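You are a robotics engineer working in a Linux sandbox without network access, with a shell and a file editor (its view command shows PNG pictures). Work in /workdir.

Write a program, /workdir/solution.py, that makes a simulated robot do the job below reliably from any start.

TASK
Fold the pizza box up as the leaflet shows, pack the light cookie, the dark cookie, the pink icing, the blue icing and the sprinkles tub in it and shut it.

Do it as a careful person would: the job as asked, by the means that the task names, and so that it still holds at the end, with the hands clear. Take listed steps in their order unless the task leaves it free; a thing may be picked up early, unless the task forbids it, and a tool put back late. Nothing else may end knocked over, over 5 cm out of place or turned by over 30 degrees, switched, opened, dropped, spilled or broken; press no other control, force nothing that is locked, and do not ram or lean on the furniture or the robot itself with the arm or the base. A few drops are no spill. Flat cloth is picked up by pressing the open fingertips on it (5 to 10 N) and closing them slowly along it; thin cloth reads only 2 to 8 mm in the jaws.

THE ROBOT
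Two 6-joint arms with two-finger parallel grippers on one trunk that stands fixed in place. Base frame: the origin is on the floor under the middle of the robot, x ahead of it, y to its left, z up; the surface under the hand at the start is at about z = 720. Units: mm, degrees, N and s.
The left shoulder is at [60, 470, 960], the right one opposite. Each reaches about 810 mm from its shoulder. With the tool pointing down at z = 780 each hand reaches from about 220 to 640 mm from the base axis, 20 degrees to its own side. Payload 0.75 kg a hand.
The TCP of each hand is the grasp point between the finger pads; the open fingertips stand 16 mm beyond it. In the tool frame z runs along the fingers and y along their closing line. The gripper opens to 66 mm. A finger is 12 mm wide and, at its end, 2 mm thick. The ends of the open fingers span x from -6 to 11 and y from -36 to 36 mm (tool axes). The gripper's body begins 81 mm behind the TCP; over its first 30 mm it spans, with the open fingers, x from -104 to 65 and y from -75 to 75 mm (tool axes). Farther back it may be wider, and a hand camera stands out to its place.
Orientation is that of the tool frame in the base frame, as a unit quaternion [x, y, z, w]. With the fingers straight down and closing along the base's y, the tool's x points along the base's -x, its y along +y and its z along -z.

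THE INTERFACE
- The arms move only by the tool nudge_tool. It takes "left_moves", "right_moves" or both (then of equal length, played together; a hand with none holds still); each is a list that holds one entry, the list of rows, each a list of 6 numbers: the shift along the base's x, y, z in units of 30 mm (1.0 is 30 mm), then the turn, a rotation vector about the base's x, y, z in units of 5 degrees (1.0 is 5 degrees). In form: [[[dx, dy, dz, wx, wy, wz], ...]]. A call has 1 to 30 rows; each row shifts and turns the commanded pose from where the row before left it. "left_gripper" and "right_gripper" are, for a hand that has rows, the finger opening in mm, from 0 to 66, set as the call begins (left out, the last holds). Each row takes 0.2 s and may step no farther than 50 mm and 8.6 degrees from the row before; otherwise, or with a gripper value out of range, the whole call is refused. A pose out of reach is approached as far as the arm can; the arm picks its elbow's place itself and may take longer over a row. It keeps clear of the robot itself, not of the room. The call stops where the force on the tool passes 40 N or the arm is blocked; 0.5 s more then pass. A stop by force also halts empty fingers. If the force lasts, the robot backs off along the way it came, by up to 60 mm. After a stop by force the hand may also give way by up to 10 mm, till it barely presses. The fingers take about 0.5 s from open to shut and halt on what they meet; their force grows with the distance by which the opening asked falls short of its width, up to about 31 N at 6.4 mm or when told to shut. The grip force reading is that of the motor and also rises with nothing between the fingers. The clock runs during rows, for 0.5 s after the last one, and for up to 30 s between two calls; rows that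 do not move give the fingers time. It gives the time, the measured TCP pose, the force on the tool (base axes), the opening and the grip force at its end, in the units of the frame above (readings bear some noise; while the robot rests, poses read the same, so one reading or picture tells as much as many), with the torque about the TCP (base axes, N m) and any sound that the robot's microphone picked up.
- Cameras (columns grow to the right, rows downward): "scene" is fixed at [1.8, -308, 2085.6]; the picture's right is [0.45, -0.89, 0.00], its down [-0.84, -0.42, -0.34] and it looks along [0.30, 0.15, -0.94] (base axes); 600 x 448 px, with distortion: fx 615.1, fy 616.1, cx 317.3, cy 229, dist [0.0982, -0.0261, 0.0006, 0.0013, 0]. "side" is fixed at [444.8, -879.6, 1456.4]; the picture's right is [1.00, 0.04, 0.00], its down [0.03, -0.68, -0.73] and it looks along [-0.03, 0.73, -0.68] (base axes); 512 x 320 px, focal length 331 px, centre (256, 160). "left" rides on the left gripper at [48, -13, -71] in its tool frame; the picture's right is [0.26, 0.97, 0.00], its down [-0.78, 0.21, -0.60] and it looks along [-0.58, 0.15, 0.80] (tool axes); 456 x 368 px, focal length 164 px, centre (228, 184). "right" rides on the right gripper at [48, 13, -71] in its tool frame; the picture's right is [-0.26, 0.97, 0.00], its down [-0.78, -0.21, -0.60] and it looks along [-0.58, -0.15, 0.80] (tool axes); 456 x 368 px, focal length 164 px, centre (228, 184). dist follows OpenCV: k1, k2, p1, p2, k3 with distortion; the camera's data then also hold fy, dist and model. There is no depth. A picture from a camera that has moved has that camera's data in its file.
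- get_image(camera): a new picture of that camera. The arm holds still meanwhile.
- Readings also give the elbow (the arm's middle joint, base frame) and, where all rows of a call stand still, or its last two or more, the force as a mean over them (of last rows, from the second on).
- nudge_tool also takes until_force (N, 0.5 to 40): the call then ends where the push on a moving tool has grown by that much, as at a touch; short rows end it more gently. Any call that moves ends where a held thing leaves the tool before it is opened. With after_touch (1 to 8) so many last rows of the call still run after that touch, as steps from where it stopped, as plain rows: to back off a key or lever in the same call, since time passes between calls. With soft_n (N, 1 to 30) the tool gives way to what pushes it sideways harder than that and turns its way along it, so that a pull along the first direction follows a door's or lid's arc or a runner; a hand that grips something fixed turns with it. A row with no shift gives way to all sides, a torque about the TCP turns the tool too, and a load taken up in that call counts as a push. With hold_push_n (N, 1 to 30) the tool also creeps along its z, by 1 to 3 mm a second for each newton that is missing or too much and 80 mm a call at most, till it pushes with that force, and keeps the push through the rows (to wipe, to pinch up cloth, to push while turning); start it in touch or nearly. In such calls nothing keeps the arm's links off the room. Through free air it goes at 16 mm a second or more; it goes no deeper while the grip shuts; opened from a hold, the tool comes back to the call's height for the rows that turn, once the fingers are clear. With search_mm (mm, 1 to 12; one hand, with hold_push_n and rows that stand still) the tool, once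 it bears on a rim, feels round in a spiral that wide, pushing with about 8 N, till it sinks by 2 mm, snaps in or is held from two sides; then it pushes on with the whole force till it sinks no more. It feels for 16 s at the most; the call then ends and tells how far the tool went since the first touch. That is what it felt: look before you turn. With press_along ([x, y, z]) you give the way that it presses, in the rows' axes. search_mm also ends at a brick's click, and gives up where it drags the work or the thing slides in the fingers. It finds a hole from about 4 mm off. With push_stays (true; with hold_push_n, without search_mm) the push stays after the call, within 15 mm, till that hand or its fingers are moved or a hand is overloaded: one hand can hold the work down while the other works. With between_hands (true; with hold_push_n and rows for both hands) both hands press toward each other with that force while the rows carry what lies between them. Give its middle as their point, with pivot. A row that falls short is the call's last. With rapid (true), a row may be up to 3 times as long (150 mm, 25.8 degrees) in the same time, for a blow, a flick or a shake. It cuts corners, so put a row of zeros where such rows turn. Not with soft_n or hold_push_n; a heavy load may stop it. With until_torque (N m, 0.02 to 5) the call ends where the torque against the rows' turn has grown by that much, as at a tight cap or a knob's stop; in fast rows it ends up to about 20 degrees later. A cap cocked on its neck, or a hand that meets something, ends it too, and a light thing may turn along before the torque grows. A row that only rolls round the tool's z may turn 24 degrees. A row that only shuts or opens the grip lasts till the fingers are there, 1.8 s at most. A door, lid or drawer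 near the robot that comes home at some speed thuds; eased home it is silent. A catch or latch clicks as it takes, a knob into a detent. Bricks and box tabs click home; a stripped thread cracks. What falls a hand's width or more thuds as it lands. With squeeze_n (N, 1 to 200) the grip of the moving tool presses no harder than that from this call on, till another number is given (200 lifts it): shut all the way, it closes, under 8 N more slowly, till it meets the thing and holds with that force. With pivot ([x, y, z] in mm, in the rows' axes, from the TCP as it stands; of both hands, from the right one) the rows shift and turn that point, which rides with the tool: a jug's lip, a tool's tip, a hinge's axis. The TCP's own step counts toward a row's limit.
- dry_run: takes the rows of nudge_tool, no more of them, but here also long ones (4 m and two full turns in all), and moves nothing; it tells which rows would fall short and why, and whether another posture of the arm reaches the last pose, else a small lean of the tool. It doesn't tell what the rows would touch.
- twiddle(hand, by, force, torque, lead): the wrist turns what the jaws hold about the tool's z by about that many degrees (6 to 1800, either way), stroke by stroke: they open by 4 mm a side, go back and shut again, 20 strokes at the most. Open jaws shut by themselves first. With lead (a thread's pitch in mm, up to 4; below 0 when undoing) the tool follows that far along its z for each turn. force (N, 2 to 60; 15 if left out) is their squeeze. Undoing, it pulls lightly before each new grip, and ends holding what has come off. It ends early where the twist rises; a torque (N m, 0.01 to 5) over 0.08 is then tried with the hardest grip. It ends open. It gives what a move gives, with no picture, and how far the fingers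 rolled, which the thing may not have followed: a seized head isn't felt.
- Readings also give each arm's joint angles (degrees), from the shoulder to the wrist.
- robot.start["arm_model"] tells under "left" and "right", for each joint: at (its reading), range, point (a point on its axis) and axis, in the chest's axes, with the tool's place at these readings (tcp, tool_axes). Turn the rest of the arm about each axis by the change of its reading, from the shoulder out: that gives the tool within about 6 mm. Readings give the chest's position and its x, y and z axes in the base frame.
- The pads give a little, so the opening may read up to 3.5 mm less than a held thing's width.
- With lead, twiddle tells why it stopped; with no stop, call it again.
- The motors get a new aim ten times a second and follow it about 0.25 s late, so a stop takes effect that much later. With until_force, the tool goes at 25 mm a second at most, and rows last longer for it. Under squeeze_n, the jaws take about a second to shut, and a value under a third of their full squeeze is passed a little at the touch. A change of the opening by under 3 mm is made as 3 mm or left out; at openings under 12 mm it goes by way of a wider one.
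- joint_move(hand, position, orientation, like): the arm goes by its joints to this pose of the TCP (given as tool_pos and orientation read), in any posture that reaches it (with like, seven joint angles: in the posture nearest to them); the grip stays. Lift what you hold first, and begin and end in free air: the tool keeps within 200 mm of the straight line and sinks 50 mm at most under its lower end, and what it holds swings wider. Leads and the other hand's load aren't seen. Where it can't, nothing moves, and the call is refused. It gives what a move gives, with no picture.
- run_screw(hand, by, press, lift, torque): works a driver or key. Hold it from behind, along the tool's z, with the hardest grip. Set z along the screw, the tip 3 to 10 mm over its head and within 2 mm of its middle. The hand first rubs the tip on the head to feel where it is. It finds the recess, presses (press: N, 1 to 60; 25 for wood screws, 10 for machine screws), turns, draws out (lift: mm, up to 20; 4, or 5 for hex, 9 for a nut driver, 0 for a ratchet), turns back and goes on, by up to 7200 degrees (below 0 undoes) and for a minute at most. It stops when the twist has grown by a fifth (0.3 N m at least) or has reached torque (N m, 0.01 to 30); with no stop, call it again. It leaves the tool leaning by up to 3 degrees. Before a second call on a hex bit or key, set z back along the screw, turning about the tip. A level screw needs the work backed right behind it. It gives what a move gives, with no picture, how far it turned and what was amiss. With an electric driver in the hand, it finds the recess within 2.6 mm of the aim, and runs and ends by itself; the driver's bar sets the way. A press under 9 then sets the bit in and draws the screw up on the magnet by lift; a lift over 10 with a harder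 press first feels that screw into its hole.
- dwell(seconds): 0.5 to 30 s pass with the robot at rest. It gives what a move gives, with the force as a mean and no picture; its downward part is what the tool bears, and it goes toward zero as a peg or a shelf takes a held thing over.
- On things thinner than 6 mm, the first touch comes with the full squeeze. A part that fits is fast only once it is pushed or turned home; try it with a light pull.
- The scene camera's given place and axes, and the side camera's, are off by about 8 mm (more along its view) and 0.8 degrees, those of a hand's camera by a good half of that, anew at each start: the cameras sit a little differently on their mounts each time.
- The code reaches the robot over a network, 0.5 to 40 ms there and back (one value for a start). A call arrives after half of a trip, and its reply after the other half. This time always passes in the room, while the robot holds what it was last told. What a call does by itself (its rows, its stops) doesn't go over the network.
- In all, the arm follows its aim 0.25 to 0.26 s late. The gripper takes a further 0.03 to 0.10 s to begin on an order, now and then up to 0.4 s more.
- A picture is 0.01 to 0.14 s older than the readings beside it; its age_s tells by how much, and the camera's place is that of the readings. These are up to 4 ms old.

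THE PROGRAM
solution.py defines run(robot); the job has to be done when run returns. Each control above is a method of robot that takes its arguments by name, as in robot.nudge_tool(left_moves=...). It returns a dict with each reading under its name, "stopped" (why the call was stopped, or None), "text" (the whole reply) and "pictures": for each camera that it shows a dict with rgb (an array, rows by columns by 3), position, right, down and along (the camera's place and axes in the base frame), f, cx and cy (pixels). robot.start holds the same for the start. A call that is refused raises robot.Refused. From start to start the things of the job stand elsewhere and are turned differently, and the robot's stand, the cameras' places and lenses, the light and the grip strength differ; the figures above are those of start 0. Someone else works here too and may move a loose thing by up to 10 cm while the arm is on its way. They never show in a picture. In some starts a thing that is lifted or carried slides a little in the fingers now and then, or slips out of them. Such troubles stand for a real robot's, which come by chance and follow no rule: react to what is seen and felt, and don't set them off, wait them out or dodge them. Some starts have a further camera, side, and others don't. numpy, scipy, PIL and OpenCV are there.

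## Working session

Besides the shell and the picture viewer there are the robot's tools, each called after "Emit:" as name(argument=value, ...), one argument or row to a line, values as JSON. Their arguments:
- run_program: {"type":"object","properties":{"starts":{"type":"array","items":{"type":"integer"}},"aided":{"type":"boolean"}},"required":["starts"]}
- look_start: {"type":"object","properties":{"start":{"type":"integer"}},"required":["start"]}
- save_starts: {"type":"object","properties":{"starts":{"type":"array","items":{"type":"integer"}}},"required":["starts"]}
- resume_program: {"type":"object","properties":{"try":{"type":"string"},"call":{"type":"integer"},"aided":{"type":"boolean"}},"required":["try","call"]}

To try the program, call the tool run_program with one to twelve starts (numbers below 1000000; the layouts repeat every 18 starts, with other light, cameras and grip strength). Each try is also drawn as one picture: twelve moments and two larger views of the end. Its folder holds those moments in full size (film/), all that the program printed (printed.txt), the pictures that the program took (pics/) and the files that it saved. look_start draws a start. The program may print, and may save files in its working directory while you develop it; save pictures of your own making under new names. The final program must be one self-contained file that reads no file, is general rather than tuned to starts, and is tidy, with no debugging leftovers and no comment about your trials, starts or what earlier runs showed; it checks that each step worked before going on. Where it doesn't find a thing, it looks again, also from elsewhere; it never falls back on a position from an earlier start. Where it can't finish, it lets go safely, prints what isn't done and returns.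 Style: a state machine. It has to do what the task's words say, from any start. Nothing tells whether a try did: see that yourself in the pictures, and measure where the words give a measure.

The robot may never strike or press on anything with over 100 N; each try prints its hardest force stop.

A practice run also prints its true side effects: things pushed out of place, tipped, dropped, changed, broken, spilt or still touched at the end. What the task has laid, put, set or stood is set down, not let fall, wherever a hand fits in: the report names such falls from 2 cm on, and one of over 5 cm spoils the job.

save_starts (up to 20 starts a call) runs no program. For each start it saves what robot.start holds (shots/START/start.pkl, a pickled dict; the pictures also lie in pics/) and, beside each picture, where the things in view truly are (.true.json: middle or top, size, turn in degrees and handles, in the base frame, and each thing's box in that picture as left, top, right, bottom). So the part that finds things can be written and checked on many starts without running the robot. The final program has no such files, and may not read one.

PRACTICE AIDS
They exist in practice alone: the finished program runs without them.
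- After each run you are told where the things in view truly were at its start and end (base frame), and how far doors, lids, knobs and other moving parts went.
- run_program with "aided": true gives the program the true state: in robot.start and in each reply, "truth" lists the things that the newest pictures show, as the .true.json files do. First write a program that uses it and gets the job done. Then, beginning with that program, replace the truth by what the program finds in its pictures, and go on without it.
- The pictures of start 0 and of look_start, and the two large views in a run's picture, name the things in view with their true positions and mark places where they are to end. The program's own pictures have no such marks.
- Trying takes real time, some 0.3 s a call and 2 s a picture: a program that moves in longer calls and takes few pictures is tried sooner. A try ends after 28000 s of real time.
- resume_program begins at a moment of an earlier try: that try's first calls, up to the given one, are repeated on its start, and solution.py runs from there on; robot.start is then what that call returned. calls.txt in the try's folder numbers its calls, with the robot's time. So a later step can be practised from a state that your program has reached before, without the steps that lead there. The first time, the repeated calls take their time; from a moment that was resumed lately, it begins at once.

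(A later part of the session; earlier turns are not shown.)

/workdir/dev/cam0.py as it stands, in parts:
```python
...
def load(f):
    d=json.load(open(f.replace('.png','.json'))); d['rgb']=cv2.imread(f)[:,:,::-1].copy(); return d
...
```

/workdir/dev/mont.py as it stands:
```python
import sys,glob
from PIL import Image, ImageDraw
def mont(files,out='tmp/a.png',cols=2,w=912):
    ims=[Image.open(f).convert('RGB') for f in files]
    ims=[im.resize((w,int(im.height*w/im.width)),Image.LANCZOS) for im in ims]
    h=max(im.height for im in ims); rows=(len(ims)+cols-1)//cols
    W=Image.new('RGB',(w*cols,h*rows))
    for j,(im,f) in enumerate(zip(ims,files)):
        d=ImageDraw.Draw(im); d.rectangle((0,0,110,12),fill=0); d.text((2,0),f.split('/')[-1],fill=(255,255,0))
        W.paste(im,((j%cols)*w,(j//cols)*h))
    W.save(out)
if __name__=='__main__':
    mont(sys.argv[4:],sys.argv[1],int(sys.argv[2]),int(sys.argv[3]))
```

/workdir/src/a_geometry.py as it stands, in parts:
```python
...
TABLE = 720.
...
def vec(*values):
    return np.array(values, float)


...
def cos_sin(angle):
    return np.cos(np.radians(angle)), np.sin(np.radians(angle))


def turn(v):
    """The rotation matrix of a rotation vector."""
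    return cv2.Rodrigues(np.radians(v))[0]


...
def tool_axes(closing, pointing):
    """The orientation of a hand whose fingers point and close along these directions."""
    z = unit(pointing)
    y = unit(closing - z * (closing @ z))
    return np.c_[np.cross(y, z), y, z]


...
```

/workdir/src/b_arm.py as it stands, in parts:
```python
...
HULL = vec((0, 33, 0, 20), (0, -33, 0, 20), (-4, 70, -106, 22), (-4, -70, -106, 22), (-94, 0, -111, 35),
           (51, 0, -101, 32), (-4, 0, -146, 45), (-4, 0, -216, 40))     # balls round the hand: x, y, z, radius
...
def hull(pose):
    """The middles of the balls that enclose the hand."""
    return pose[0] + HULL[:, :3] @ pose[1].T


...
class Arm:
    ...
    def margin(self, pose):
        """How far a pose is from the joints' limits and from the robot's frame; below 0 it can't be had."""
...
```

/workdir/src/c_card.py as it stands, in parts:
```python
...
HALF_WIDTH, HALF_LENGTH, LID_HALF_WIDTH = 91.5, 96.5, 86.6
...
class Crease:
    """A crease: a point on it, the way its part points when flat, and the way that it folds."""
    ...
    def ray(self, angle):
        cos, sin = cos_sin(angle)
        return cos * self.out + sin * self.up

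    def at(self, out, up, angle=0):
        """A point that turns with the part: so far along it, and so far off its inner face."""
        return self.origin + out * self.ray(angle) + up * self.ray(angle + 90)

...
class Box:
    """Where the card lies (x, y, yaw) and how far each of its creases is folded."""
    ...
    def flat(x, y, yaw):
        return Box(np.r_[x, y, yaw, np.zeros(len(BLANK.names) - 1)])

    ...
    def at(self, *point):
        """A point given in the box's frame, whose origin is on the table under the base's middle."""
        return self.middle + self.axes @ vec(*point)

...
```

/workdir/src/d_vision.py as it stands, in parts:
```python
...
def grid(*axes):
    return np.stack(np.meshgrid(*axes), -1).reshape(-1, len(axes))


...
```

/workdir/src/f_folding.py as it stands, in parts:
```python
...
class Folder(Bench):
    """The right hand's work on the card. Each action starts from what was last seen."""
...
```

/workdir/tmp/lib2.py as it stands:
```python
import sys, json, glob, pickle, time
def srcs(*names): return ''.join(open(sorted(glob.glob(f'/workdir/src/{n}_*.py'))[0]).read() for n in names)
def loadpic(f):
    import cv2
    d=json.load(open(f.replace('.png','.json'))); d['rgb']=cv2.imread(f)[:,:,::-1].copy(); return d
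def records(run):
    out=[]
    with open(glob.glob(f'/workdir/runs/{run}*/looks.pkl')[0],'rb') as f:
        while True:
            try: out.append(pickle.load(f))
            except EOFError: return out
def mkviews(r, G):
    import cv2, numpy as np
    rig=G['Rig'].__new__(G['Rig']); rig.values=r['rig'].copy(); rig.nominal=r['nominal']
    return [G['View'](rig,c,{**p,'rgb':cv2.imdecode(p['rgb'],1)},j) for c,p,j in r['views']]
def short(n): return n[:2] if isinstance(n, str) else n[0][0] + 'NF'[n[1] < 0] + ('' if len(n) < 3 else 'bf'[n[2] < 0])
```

Emit:
run_program(
  starts=[1,6,11,13],
  aided=true,
)

```text
start 1: the program ran to its end; ended at 752 s after 483 calls; force stops 3, the hardest at 40 N; side effects: none; picture: runs/055_start1/film.png
truly, at the start (base frame, mm): pizza box middle [375.0, -152.0, 721.0], turned 146.0 degrees; light cookie middle [334.0, 212.0, 732.0], turned -92.0 degrees; pizza box inside top [374.0, -153.0, 723.0], turned 146.0 degrees; dark cookie middle [344.0, 136.0, 732.0], turned -72.0 degrees; pink icing middle [421.0, 209.0, 735.0], turned -92.0 degrees; blue icing middle [429.0, 133.0, 735.0], turned -92.0 degrees; sprinkles tub middle [503.0, 168.0, 735.0], turned -92.0 degrees; teal party tray middle [415.0, 171.0, 725.0], turned -92.0 degrees; pizza box right side middle [280.0, -86.0, 721.0], turned to 0.0 degrees (shut 90.0, open 0.0); pizza box right front ear middle [349.0, 15.0, 721.0], turned to 0.0 degrees (shut 90.0, open 0.0); pizza box right back ear middle [212.0, -186.0, 721.0], turned to 0.0 degrees (shut 90.0, open 0.0); pizza box front wall middle [444.0, -52.0, 721.0], turned to -0.0 degrees (shut 90.0, open 0.0); pizza box wall top middle [459.0, -29.0, 721.0], turned to -0.0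 degrees (shut 90.0, open 0.0); pizza box back wall middle [307.0, -251.0, 721.0], turned to -0.0 degrees (shut 90.0, open 0.0); pizza box inner wall middle [474.0, -7.0, 721.0], turned to -0.0 degrees (shut 90.0, open 0.0); pizza box left side middle [471.0, -217.0, 721.0], turned to -0.0 degrees (shut 90.0, open 0.0)
truly, at the end (base frame, mm): pizza box middle [420.0, -395.0, 722.0], turned -172.0 degrees; light cookie middle [334.0, 212.0, 732.0], turned -92.0 degrees; pizza box inside top [421.0, -397.0, 723.0], turned -172.0 degrees; dark cookie middle [344.0, 136.0, 732.0], turned -72.0 degrees; pink icing middle [421.0, 209.0, 735.0], turned -92.0 degrees; blue icing middle [429.0, 133.0, 735.0], turned -92.0 degrees; sprinkles tub middle [503.0, 168.0, 735.0], turned -92.0 degrees; pizza box right lid wing middle [348.0, -646.0, 722.0], turned to 0.6 degrees (shut 90.0, open 0.0); pizza box lid middle [452.0, -629.0, 722.0], turned to -0.1 degrees (shut 90.0, open 0.0); pizza box lid flap middle [467.0, -739.0, 722.0], turned to 0.4 degrees (shut 90.0, open 0.0); pizza box right back ear middle [368.0, -497.0, 747.0], turned to 88.6 degrees (shut 90.0, open 0.0); pizza box left lid wing middle [557.0, -618.0, 722.0], turned to 0.1 degrees (shut 90.0, open 0.0); pizza box back wall middle [437.0, -515.0, 722.0], turned to 0.0 degrees (shut 90.0, open 0.0); pizza box left back ear middle [500.0, -481.0, 748.0], turned to 85.0 degrees (shut 90.0, open 0.0); teal party tray middle [415.0, 171.0, 725.0], turned -92.0 degrees; pizza box right side middle [328.0, -407.0, 746.0], turned to 86.7 degrees (shut 90.0, open 0.0)
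truly, parts that move: pizza box right side turns from 90 (shut) to 0 (open) degrees: 0 at the start, 0 to 145.5 on the way, 86.7 at the end; pizza box right front ear turns from 90 (shut) to 0 (open) degrees: 0 at the start, -21.6 to 151.1 on the way, 87.8 at the end; pizza box right back ear turns from 90 (shut) to 0 (open) degrees: 0 at the start, -22 to 151.4 on the way, 88.6 at the end; pizza box front wall turns from 90 (shut) to 0 (open) degrees: -0 at the start, -1.5 to 90.7 on the way, 52.2 at the end; pizza box wall top turns from 90 (shut) to 0 (open) degrees: -0 at the start, -0 to 97.8 on the way, 52.8 at the end; pizza box back wall turns from 90 (shut) to 0 (open) degrees: -0 at the start, -3.6 to 1.7 on the way, 0 at the end; pizza box inner wall turns from 90 (shut) to 0 (open) degrees: -0 at the start, -0.3 to 81.2 on the way, 50.7 at the end; pizza box left side turns from 90 (shut) to 0 (open) degrees: -0 at the start, -0.1 to 139.2 on the way, 83.3 at the end
_side 1
   moved [ -7 -15  -6] err [-0.8 -0.2 -0.2] sN=52(-2) eNf=-1(-0)
212s#142 stand_side 1 144
   moved [-4  6  1] err [-1.1  0.4 -0.3] sN=86(-0) eNf=-9(+4) eNb=-9(+6)
251s#164 lift_side -1
   moved [13 -8 -2] err [-1.4  0.5 -0.5] sF=78(-1) eFf=1(-1)
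326s#199 stand_side -1 144
   moved [ 8 -5  0] err [-1.9  0.1 -0.6] sF=83(-1) eFf=-1(-0) eFb=-1(-2)
363s#221 move_box [ 412. -385.  187.]
   moved [2 1 0] err [-1.2 -0.2  0.4]
379s#231 fold_ear 1 -1
   sunk [-0.  -0.  -1.3] [10.6, 7.4, -0.8]
   moved [-2 -3  0] err [-1.2 -0.2 -0.3] sN=87(-1) eNf=90(+0)
415s#255 fold_ear -1 -1
   sunk [-0.  -0.  -2.7] [-10.6, -1.9, 11.2]
   moved [ 5 -2  1] err [-1.1 -0.4 -0.4] sF=83(-0) eFf=90(-1)
452s#279 fold_ear 1 1
   sunk [-0.  -0.  -2.3] [11.8, 0.5, -1.8]
   moved [-4  2  2] err [-1.2 -0.3 -0.2] sN=87(-0) eNb=89(+1)
489s#303 fold_ear -1 1
   sunk [-0.  -0.  -2.6] [-14.0, -3.0, 8.6]
   moved [11 10 -5] err [-1.1 -0.  -0.2] sF=83(-1) eFb=85(+1)
526s#327 tip_over -1
   moved [-8 -8 -3] err [-1.5 -0.2 -0.4] fr=23(+1) eNf=86(+4)
560s#346 raise_front
   moved [-2 -1  0] err [-1.6  0.8 -0.3] fr=50(+1)
593s#365 move_box [ 412. -385.  187.]
   moved [ 2 -1  1] err [-1.  -0.4 -0.2]
606s#375 roll_front
   moved [ 6 -7  0] err [-1.4  1.4  0. ] fr=52(+0) ri=57(-2) in=17(+3)
650s#402 lock_front
664s#412 STOP stopped in row 1 (right hand): the held thing left the tool; the commanded pose is now the [-0.3, 0.0, -0.1] [2.7, -0.1, 0.1]
front_wall: the right hand was stopped
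   moved [10 -3  0] err [-1.6  1.2 -0.4] fr=52(-1) ri=57(-1) in=51(+1) eNf=88(+0) eFf=88(+4)
675s#423 lock_front
686s#431 STOP stopped in row 1 (right hand): the force on the tool passed its limit at 40 N (the reading [-0.5, -0.7, 0.3] [3.9, 2.5, 3.2]
front_wall: the right hand was stopped
   moved [ 8 -4  1] err [-1.4  1.6 -0.2] fr=52(-1) ri=54(+7) in=51(-7) eNf=88(+1) eFf=90(+3)
698s#442 lock_front
711s#451 STOP stopped in row 1 (right hand): the force on the tool passed its limit at 40 N (the reading [-0.7, -0.1, 0.7] [-0.5, 0.6, 6.7]
front_wall: the right hand was stopped
   moved [ 9 -9  0] err [-1.6  1.3 -0.1] fr=52(-1) ri=53(+7) in=51(-6) eNf=88(+1) eFf=90(+2)
722s#462 move_box [ 412. -385.  187.]
   moved [ 4 -2  1] err [-1.4  1.5  0.1]
735s#472 lock_front
747s#480 STOP stopped in row 1 (right hand): the force on the tool passed its limit at 40 N (the reading [-0.1, 0.4, -0.2] [-0.6, 0.1, 2.2]
front_wall: the right hand was stopped
Not done: front_wall, back_wall, wings, flap
752s#483 end front_wall cpu 37

start 6: the program ran to its end; ended at 145 s after 113 calls; force stops 0; side effects: kit box on the floor; kit box right dust is still touched; picture: runs/055_start6/film.png
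truly, at the start (base frame, mm): pizza box middle [516.0, -304.0, 721.0], turned -171.0 degrees; light cookie middle [567.0, 25.0, 732.0], turned 100.0 degrees; pizza box inside top [516.0, -305.0, 723.0], turned -171.0 degrees; dark cookie middle [543.0, 98.0, 732.0], turned 120.0 degrees; pink icing middle [481.0, 11.0, 735.0], turned 100.0 degrees; blue icing middle [459.0, 84.0, 735.0], turned 100.0 degrees; sprinkles tub middle [393.0, 35.0, 735.0], turned 100.0 degrees; pizza box right front ear middle [382.0, -202.0, 721.0], turned to -0.0 degrees (shut 90.0, open 0.0); pizza box right side middle [402.0, -323.0, 721.0], turned to 0.0 degrees (shut 90.0, open 0.0); pizza box front wall middle [496.0, -184.0, 721.0], turned to -0.0 degrees (shut 90.0, open 0.0); pizza box wall top middle [491.0, -157.0, 721.0], turned to -0.0 degrees (shut 90.0, open 0.0); pizza box inner wall middle [487.0, -131.0, 721.0], turned to 0.0 degrees (shut 90.0, open 0.0); pizza box right back ear middle [422.0, -441.0, 721.0], turned to 0.0 degrees (shut 90.0, open 0.0); lighting board middle [585.0, 565.0, 767.0], turned -180.0 degrees; pizza box left front ear middle [610.0, -164.0, 721.0], turned to -0.0 degrees (shut 90.0, open 0.0); pizza box back wall middle [536.0, -423.0, 721.0], turned to -0.0 degrees (shut 90.0, open 0.0)
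truly, at the end (base frame, mm): pizza box middle [282.0, -143.0, 72.0], turned 107.0 degrees; light cookie middle [567.0, 25.0, 732.0], turned 100.0 degrees; dark cookie middle [543.0, 98.0, 732.0], turned 120.0 degrees; pink icing middle [481.0, 11.0, 735.0], turned 100.0 degrees; blue icing middle [459.0, 84.0, 735.0], turned 100.0 degrees; sprinkles tub middle [393.0, 35.0, 735.0], turned 100.0 degrees; lighting board middle [585.0, 565.0, 767.0], turned -180.0 degrees; teal party tray middle [480.0, 49.0, 725.0], turned 100.0 degrees
truly, parts that move: pizza box right front ear turns from 90 (shut) to 0 (open) degrees: -0 at the start, -2.3 to 0.1 on the way, -2.3 at the end; pizza box right side turns from 90 (shut) to 0 (open) degrees: 0 at the start, 0 to 0.5 on the way, 0.5 at the end; pizza box front wall turns from 90 (shut) to 0 (open) degrees: -0 at the start, -1.2 to -0 on the way, -1.2 at the end; pizza box wall top turns from 90 (shut) to 0 (open) degrees: -0 at the start, -0 to 0.1 on the way, 0.1 at the end; pizza box inner wall turns from 90 (shut) to 0 (open) degrees: 0 at the start, 0 to 0 on the way, -0 at the end; pizza box right back ear turns from 90 (shut) to 0 (open) degrees: 0 at the start, 0 to 0.2 on the way, 0.2 at the end; pizza box left front ear turns from 90 (shut) to 0 (open) degrees: -0 at the start, -0 to -0 on the way, 0 at the end; pizza box back wall turns from 90 (shut) to 0 (open) degrees: -0 at the start, -0.4 to 0.5 on the way, -0.4 at the end
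99s#81 survey [ 517.3 -304.7  189.3] [ 1.5 -0.9 -0.1] longer -0.7
   moved [2 1 0] err [ 0.2 -0.3 -0. ]
100s#83 move_blank [ 405. -325.  162.]
sides: the card is not to be seen as expected
140s#106 heard: thud
141s#107 heard: thud
sides: the card is not to be seen as expected
sides: the right hand finds no way to reach the work
sides: the right hand finds no way to reach the work
sides: the right hand finds no way to reach the work
Not done: sides, ears, front_wall, back_wall, wings, flap
145s#113 end sides cpu 21

start 11: the program ran to its end; ended at 794 s after 509 calls; force stops 0; side effects: none; picture: runs/055_start11/film.png
truly, at the start (base frame, mm): pizza box middle [306.0, -295.0, 721.0], turned 175.0 degrees; light cookie middle [283.0, 93.0, 732.0], turned -90.0 degrees; pizza box inside top [306.0, -297.0, 723.0], turned 175.0 degrees; dark cookie middle [295.0, 17.0, 732.0], turned -70.0 degrees; pink icing middle [370.0, 93.0, 735.0], turned -90.0 degrees; blue icing middle [380.0, 17.0, 735.0], turned -90.0 degrees; sprinkles tub middle [453.0, 55.0, 735.0], turned -90.0 degrees; teal party tray middle [365.0, 55.0, 725.0], turned -90.0 degrees; pizza box left side middle [422.0, -306.0, 721.0], turned to 0.0 degrees (shut 90.0, open 0.0); pizza box left back ear middle [411.0, -425.0, 721.0], turned to 0.0 degrees (shut 90.0, open 0.0); pizza box back wall middle [296.0, -416.0, 721.0], turned to -0.0 degrees (shut 90.0, open 0.0); pizza box left front ear middle [432.0, -184.0, 721.0], turned to -0.0 degrees (shut 90.0, open 0.0); pizza box inner wall middle [322.0, -121.0, 721.0], turned to 0.0 degrees (shut 90.0, open 0.0); pizza box front wall middle [317.0, -175.0, 721.0], turned to -0.0 degrees (shut 90.0, open 0.0);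 pizza box wall top middle [320.0, -148.0, 721.0], turned to -0.0 degrees (shut 90.0, open 0.0); pizza box right side middle [191.0, -285.0, 721.0], turned to 0.0 degrees (shut 90.0, open 0.0)
truly, at the end (base frame, mm): pizza box middle [231.0, -1383.0, 55.0], turned -175.0 degrees; light cookie middle [283.0, 93.0, 732.0], turned -90.0 degrees; pizza box inside top [231.0, -1381.0, 53.0], turned -175.0 degrees; dark cookie middle [295.0, 17.0, 732.0], turned -70.0 degrees; pink icing middle [370.0, 93.0, 735.0], turned -90.0 degrees; blue icing middle [380.0, 17.0, 735.0], turned -90.0 degrees; sprinkles tub middle [453.0, 55.0, 735.0], turned -90.0 degrees; lighting board middle [535.0, 565.0, 767.0], turned -180.0 degrees; teal party tray middle [365.0, 55.0, 725.0], turned -90.0 degrees
truly, parts that move: pizza box left side turns from 90 (shut) to 0 (open) degrees: 0 at the start, -0.1 to 139.8 on the way, 83.7 at the end; pizza box left back ear turns from 90 (shut) to 0 (open) degrees: 0 at the start, -10.6 to 149.1 on the way, 85.3 at the end; pizza box back wall turns from 90 (shut) to 0 (open) degrees: -0 at the start, -2.4 to 1.8 on the way, -0 at the end; pizza box left front ear turns from 90 (shut) to 0 (open) degrees: -0 at the start, -10.7 to 150.5 on the way, 88.2 at the end; pizza box inner wall turns from 90 (shut) to 0 (open) degrees: 0 at the start, -0.2 to 104.7 on the way, 54.6 at the end; pizza box front wall turns from 90 (shut) to 0 (open) degrees: -0 at the start, -2 to 91.1 on the way, 52.2 at the end; pizza box wall top turns from 90 (shut) to 0 (open) degrees: -0 at the start, -0 to 98.9 on the way, 56.2 at the end; pizza box right side turns from 90 (shut) to 0 (open) degrees: 0 at the start, 0 to 142.8 on the way, 85.4 at the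 end
.1] sN=56(-2) eNf=-1(-0)
226s#156 stand_side 1 144
   moved [-3  4  0] err [-0.9 -0.5 -0.3] sN=85(-5) eNf=-8(+7) eNb=-7(+6)
264s#178 move_box [ 405. -325.  162.]
   moved [ 1 -1 -1] err [-0.8 -0.3  0.3]
278s#188 lift_side -1
   moved [  6 -14   5] err [-0.8 -0.3 -0.3] sF=44(-0) eFf=-1(-0)
351s#223 stand_side -1 144
   moved [11 -1 -1] err [-0.7 -0.4 -0.2] sF=83(-0) eFf=-1(-1) eFb=-1(-1)
388s#245 move_box [ 412. -385.  187.]
   moved [ 3  1 -1] err [-0.3 -0.1 -0.2]
403s#255 fold_ear 1 -1
   sunk [-0.  -0.  -0.9] [11.2, 7.3, -3.6]
   moved [4 3 3] err [-0.8 -0.5 -0.2] sN=85(-0) eNf=91(-1)
439s#279 fold_ear -1 -1
   sunk [-0.  -0.  -4.5] [-13.8, -3.6, 9.6]
   moved [ 23 -14  12] err [-0.4 -0.9 -0.5] sF=83(-1) eFf=79(-1)
476s#303 move_box [ 412. -385.  187.]
   moved [3 1 0] err [-0.5 -0.9 -0.1]
490s#313 fold_ear -1 -1
   sunk [-0.  -0.  -6.3] [-15.1, -4.7, 7.7]
   moved [ 8 -3  3] err [-0.8 -0.7 -0.4] sF=83(-1) eFf=87(+6)
522s#334 fold_ear 1 1
   sunk [-0. -0. -2.] [12.8, 0.0, -4.7]
   moved [-100   21   47] err [-1.7  2.2 -0.7] sN=85(-2) eNb=44(+0)
558s#358 move_box [ 412. -385.  187.]
   moved [ 3 -4  0] err [-0.3 -0.5 -0.1]
574s#368 fold_ear 1 1
   sunk [-0.  -0.  -3.6] [12.4, 0.8, -1.8]
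   moved [-4  0  1] err [-0.6 -0.5 -0.5] sN=85(-0) eNb=90(+2)
608s#390 fold_ear -1 1
   sunk [-0.  -0.  -2.7] [-13.8, -1.6, 11.5]
   moved [10  8 -5] err [-0.9 -0.3 -0.4] sF=84(-1) eFb=85(+2) wF=0(+4)
644s#414 tip_over -1
   moved [1 1 1] err [-0.9 -0.5 -0.4] fr=25(+1)
678s#433 raise_front
   moved [-1 -1  0] err [-0.8  0.6 -0.3] fr=50(+1)
711s#452 roll_front
   moved [ 5 -6  0] err [-1.   1.3 -0.3] fr=52(+0) ri=57(-4) in=16(+4)
754s#479 lock_front
770s#490 STOP stopped in row 1 (right hand): the held thing left the tool; the commanded pose is now the [0.3, -0.1, 0.6] [-3.7, -1.8, -1.3]
front_wall: the right hand was stopped
777s#494 heard: thud
778s#495 heard: thud
front_wall: the card is not to be seen as expected
   moved [ -376 -1096    93] err [ 561.1 1107.7 -184.7] fr=52(+39) ri=57(+31) in=16(+81) ba=-0(+37) li=0(+6) fl=0(+4) sN=85(+2) eNf=88(-3) eNb=90(-92) wN=0(-9) sF=84(-11) eFf=88(-0) eFb=85(-20) wF=0(-3)
794s#509 move_box [ 412. -385.  187.]
front_wall: the right hand finds no way to reach the work
794s#509 move_box [ 412. -385.  187.]
front_wall: the right hand finds no way to reach the work
794s#509 move_box [ 412. -385.  187.]
front_wall: the right hand finds no way to reach the work
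Not done: front_wall, back_wall, wings, flap
794s#509 end front_wall cpu 47

start 13: the program ran to its end; ended at 645 s after 401 calls; force stops 0; side effects: none; picture: runs/055_start13/film.png
truly, at the start (base frame, mm): pizza box middle [358.0, -161.0, 721.0], turned -180.0 degrees; light cookie middle [331.0, 256.0, 732.0], turned -92.0 degrees; pizza box inside top [358.0, -163.0, 723.0], turned -180.0 degrees; dark cookie middle [341.0, 179.0, 732.0], turned -72.0 degrees; pink icing middle [418.0, 253.0, 735.0], turned -92.0 degrees; blue icing middle [426.0, 176.0, 735.0], turned -92.0 degrees; sprinkles tub middle [500.0, 212.0, 735.0], turned -92.0 degrees; pizza box right front ear middle [242.0, -39.0, 721.0], turned to -0.0 degrees (shut 90.0, open 0.0); pizza box front wall middle [358.0, -40.0, 721.0], turned to -0.0 degrees (shut 90.0, open 0.0); pizza box wall top middle [358.0, -13.0, 721.0], turned to -0.0 degrees (shut 90.0, open 0.0); pizza box inner wall middle [358.0, 14.0, 721.0], turned to 0.0 degrees (shut 90.0, open 0.0); pizza box right side middle [243.0, -162.0, 721.0], turned to 0.0 degrees (shut 90.0, open 0.0); teal party tray middle [412.0, 215.0, 725.0], turned -92.0 degrees; pizza box left front ear middle [473.0, -38.0, 721.0], turned to -0.0 degrees (shut 90.0, open 0.0); pizza box left side middle [474.0, -161.0, 721.0], turned to 0.0 degrees (shut 90.0, open 0.0); pizza box right back ear middle [243.0, -282.0, 721.0], turned to 0.0 degrees (shut 90.0, open 0.0)
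truly, at the end (base frame, mm): pizza box middle [647.0, -463.0, 722.0], turned 50.0 degrees; light cookie middle [331.0, 256.0, 732.0], turned -92.0 degrees; pizza box inside top [645.0, -462.0, 723.0], turned 50.0 degrees; dark cookie middle [341.0, 179.0, 732.0], turned -72.0 degrees; pink icing middle [418.0, 253.0, 735.0], turned -92.0 degrees; blue icing middle [426.0, 176.0, 735.0], turned -92.0 degrees; sprinkles tub middle [500.0, 212.0, 735.0], turned -92.0 degrees; teal party tray middle [412.0, 215.0, 725.0], turned -92.0 degrees; pizza box left back ear middle [489.0, -466.0, 744.0], turned to -19.6 degrees (shut 90.0, open 0.0); pizza box left side middle [586.0, -535.0, 745.0], turned to 81.6 degrees (shut 90.0, open 0.0); pizza box left front ear middle [676.0, -573.0, 750.0], turned to 90.0 degrees (shut 90.0, open 0.0); pizza box left lid wing middle [395.0, -390.0, 722.0], turned to 0.2 degrees (shut 90.0, open 0.0); pizza box back wall middle [554.0, -385.0, 722.0], turned to -0.0 degrees (shut 90.0, open 0.0); pizza box front wall middle [739.0, -540.0, 722.0], turned to 0.3 degrees (shut 90.0, open 0.0); pizza box lid middle [466.0, -311.0, 721.0], turned to 0.0 degrees (shut 90.0, open 0.0); pizza box wall top middle [760.0, -558.0, 722.0], turned to 1.2 degrees (shut 90.0, open 0.0)
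truly, parts that move: pizza box right front ear turns from 90 (shut) to 0 (open) degrees: -0 at the start, -19.2 to 153.1 on the way, 90.9 at the end; pizza box front wall turns from 90 (shut) to 0 (open) degrees: -0 at the start, -1.9 to 2.4 on the way, 0.3 at the end; pizza box wall top turns from 90 (shut) to 0 (open) degrees: -0 at the start, -0 to 1.4 on the way, 1.2 at the end; pizza box inner wall turns from 90 (shut) to 0 (open) degrees: 0 at the start, 0 to 1 on the way, 0.9 at the end; pizza box right side turns from 90 (shut) to 0 (open) degrees: 0 at the start, 0 to 144.6 on the way, 85.9 at the end; pizza box left front ear turns from 90 (shut) to 0 (open) degrees: -0 at the start, -9.5 to 151.8 on the way, 90 at the end; pizza box left side turns from 90 (shut) to 0 (open) degrees: 0 at the start, -0.3 to 139.1 on the way, 81.6 at the end; pizza box right back ear turns from 90 (shut) to 0 (open) degrees: 0 at the start, -19.5 to 146 on the way, 84.3 at the end
102s#81 survey [ 358.8 -160.8  180.5] [0.4 0.6 0.2] longer 0.1
   moved [3 3 0] err [ 0.8 -0.   0.3]
104s#83 move_blank [ 405. -325.  162.]
   moved [-2  3  0] err [ 0.5 -0.6  0.1]
130s#100 lift_side 1
   moved [-3  1  1] err [-0.  -0.5 -0.2] sN=53(+1) eNf=1(-1)
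205s#135 stand_side 1 144
   moved [-2  6  0] err [-0.2 -0.5 -0.1] sN=86(-9) eNf=-7(+10) eNb=-7(+7)
244s#157 lift_side -1
   moved [ 14 -16   4] err [ 0.4 -0.9 -0. ] sF=70(-0) eFf=1(-0)
320s#192 stand_side -1 144
   moved [ 8 -2  0] err [ 0.3 -0.6 -0.2] sF=83(-1) eFf=-1(+1) eFb=-1(-2)
358s#214 move_box [ 412. -385.  187.]
   moved [1 2 0] err [ 1.4 -1.  -0. ]
373s#224 fold_ear 1 -1
   sunk [-0.  -0.  -2.4] [11.2, 8.7, -2.4]
   moved [-20 -22 -14] err [ 1.2 -1.2  0.2] sN=86(-1) eNf=78(-1)
410s#248 move_box [ 412. -385.  187.]
   moved [ 2  3 -1] err [ 0.8 -0.8  0.3]
424s#258 fold_ear 1 -1
   sunk [-0.  -0.  -3.2] [10.9, 6.5, -2.6]
   moved [-3  0  0] err [ 1.  -1.8 -0. ] sN=86(+0) eNf=91(-1)
456s#279 fold_ear -1 -1
   sunk [-0.  -0.  -1.3] [-17.1, -4.6, 11.4]
   moved [0 0 0] err [ 0.9 -1.5 -0.1] sF=83(-0) eFf=90(-1)
494s#303 fold_ear 1 1
   sunk [-0.  -0.  -2.2] [11.4, 1.9, -1.9]
   moved [-15   9   6] err [ 1.1 -0.4 -0. ] sN=86(+0) eNb=84(+1)
531s#327 move_box [ 412. -385.  187.]
   moved [1 2 0] err [ 1.  -1.   0.1]
544s#337 fold_ear -1 1
   sunk [-0.  -0.  -3.8] [-16.9, -4.5, 11.9]
ears: the card is not to be seen as expected
ears: the card is not to be seen as expected
ears: the card is not to be seen as expected
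ears: the card is not to be seen as expected
ears: the card is not to be seen as expected
ears: the card is not to be seen as expected
Not done: ears, front_wall, back_wall, wings, flap
645s#401 end ears cpu 63
```

```bash
cd /workdir && sed -n 81,113p runs/055_start6/calls.txt | awk '{printf "%s:%s:%s ",$1,$2,substr($4,1,3)}'; echo; ls runs/055_start6/pics/*.png | tail -9 | xargs -n1 basename | tr '\n' ' '; python3 dev/mont.py tmp/a.png 3 420 $(ls runs/055_start6/pics/*.png | tail -9 | head -6)
```

```text
81:98.7:nud 82:100.2:joi 83:100.2:get 84:102.7:nud 85:104.9:joi 86:104.9:get 87:106.7:nud 88:107.4:nud 89:108.2:nud 90:114.5:nud 91:116.4:nud 92:117.1:nud 93:117.8:nud 94:118.6:nud 95:119.4:nud 96:120.1:nud 97:123.6:nud 98:124.5:nud 99:125.8:nud 100:126.5:nud 101:129.3:nud 102:131.4:nud 103:132.9:nud 104:135.2:joi 105:135.2:get 106:139.8:joi 107:141.2:nud 108:141.2:get 109:143.2:joi 110:143.9:nud 111:143.9:get 112:145.2:joi 113:145.2:get 
077_left.png 080_left.png 082_scene.png 096_scene.png 099_scene.png 121_scene.png 124_right.png 128_right.png 130_scene.png 
```

View /workdir/tmp/a.png

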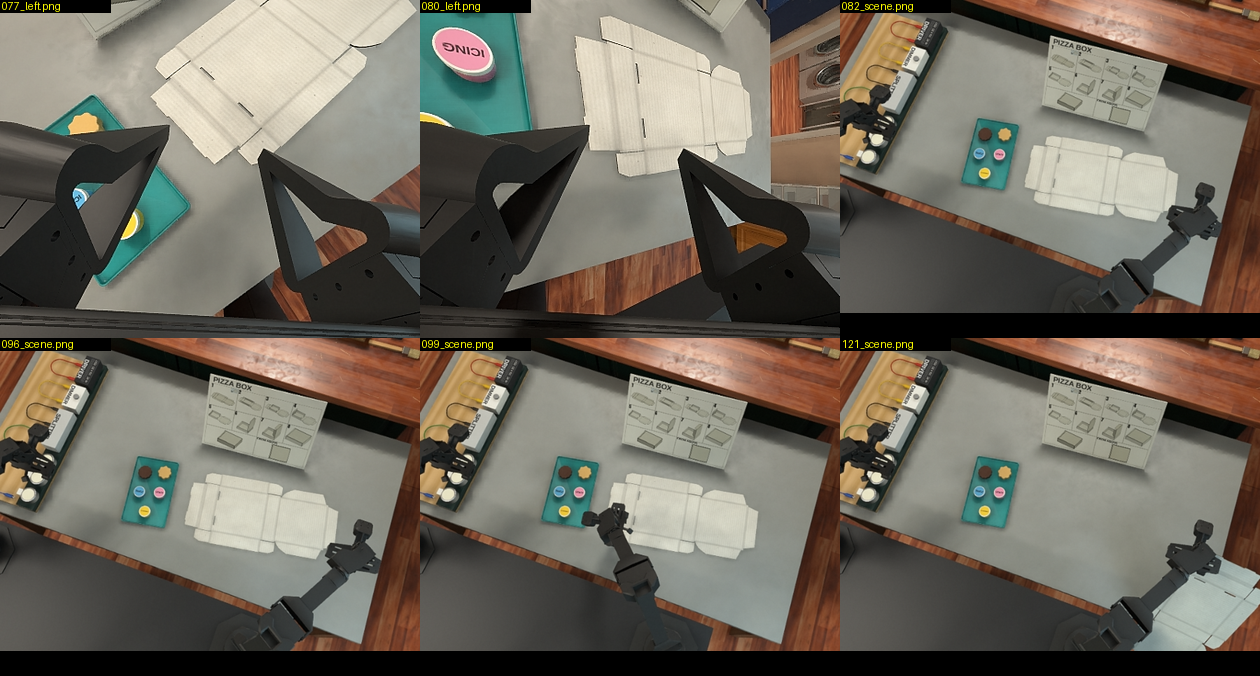

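```bash
cd /workdir && cat > tmp/place4.py <<'E'
from lib2 import *
exec(srcs('a','b','c','d','e','f'))
np.set_printoptions(suppress=True,precision=0,linewidth=200)
start=pickle.load(open('shots/13/start.pkl','rb'))
class R0: start=start; Refused=KeyError
J=Folder(R0); a,b=J.right,J.left
def apart(P,Q):
    A=np.concatenate([hull(p) for p in P]); r=np.tile(HULL[:,3],len(P))
    return (np.linalg.norm(A[:,None]-hull(Q),axis=2)-r[:,None]-HULL[:,3]).min()
def ear(box,side,end,flip):
    c=Crease(box.at(side*HALF_WIDTH,end*93.3,26),end*box.axes[:,1],-side*box.axes[:,0])
    return [(c.at(44,0,t),tool_axes(flip*c.ray(t+90),-Z)) for t in np.linspace(0,153,12)]
def pins(box):
    out=[]
    for x,h,p in grid((-75,-40,0,40,75),(-40,-20,0,20,40),(45,38)):
        z=box.axes@turn(h*Z)@vec(0,*cos_sin(-p)); Q=box.at(x,-188,3),tool_axes(np.cross(z,Z),z); m=b.margin(Q)
        if m>0: out.append((m,Q,(x,h,p),(hull(Q)[2:,2]-HULL[2:,3]).min()-TABLE))
    return out
out=[]
for pl in grid((380,405,430),(-240,-270,-300),np.arange(170,205,8)):
    B=Box.flat(*pl); PN=[p for p in pins(B) if p[2][2]==45]; v=[]
    for s,e in ((1,-1),(-1,-1),(1,1),(-1,1)):
        best=-99
        for f in (1,-1):
            P=ear(B,s,e,f); m=min(map(a.margin,P))
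            for mp,Q,st,low in PN: best=max(best,min(m,mp,apart(P,Q)))
        v.append(best)
    out.append((min(v),pl,np.array(v)))
out.sort(key=lambda o:-o[0]); print(*[f'{p}{m}' for _,p,m in out[:8]]); 
B=Box.flat(*out[0][1]); print([(round(m),s,round(l)) for m,Q,s,l in pins(B)][:50:4])
for f in (1,-1): P=ear(B,1,-1,f); print(f,round(min(map(a.margin,P))),[(s[:2],round(apart(P,Q))) for m,Q,s,l in pins(B) if s[2]==45][::3])
E
python3 tmp/place4.py | sed 's/np.int64//g; s/np.float64//g'
```

```text
[ 430 -240  202][10.  9. 13. 13.] [ 405 -240  194][ 7. 12. 15. 15.] [ 405 -270  194][ 7. 12. 12. 12.] [ 430 -240  194][10.  7. 15. 15.] [ 405 -240  186][ 7. 10. 14. 14.] [ 430 -270  202][ 7.  9. 10. 10.] [ 430 -270  194][ 6. 11. 11. 11.] [ 405 -300  194][5. 9. 9. 9.]
[(2, ((-75), (-40), (45)), -20), (8, ((0), (-40), (45)), -20), (11, ((75), (-40), (45)), -20), (12, ((-40), (-20), (45)), -20), (9, ((40), (-20), (45)), -20), (1, ((-75), (0), (45)), -20), (2, ((40), (0), (38)), -38), (8, ((0), (20), (38)), -38), (13, ((-40), (40), (45)), -20)]
1 -3 [(((-75), (-40)), 67), (((40), (-40)), -13), (((-40), (-20)), 36), (((75), (-20)), -24), (((40), (20)), -21), (((0), (40)), -16)]
-1 14 [(((-75), (-40)), 24), (((40), (-40)), -39), (((-40), (-20)), -4), (((75), (-20)), -39), (((40), (20)), -39), (((0), (40)), -40)]
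```

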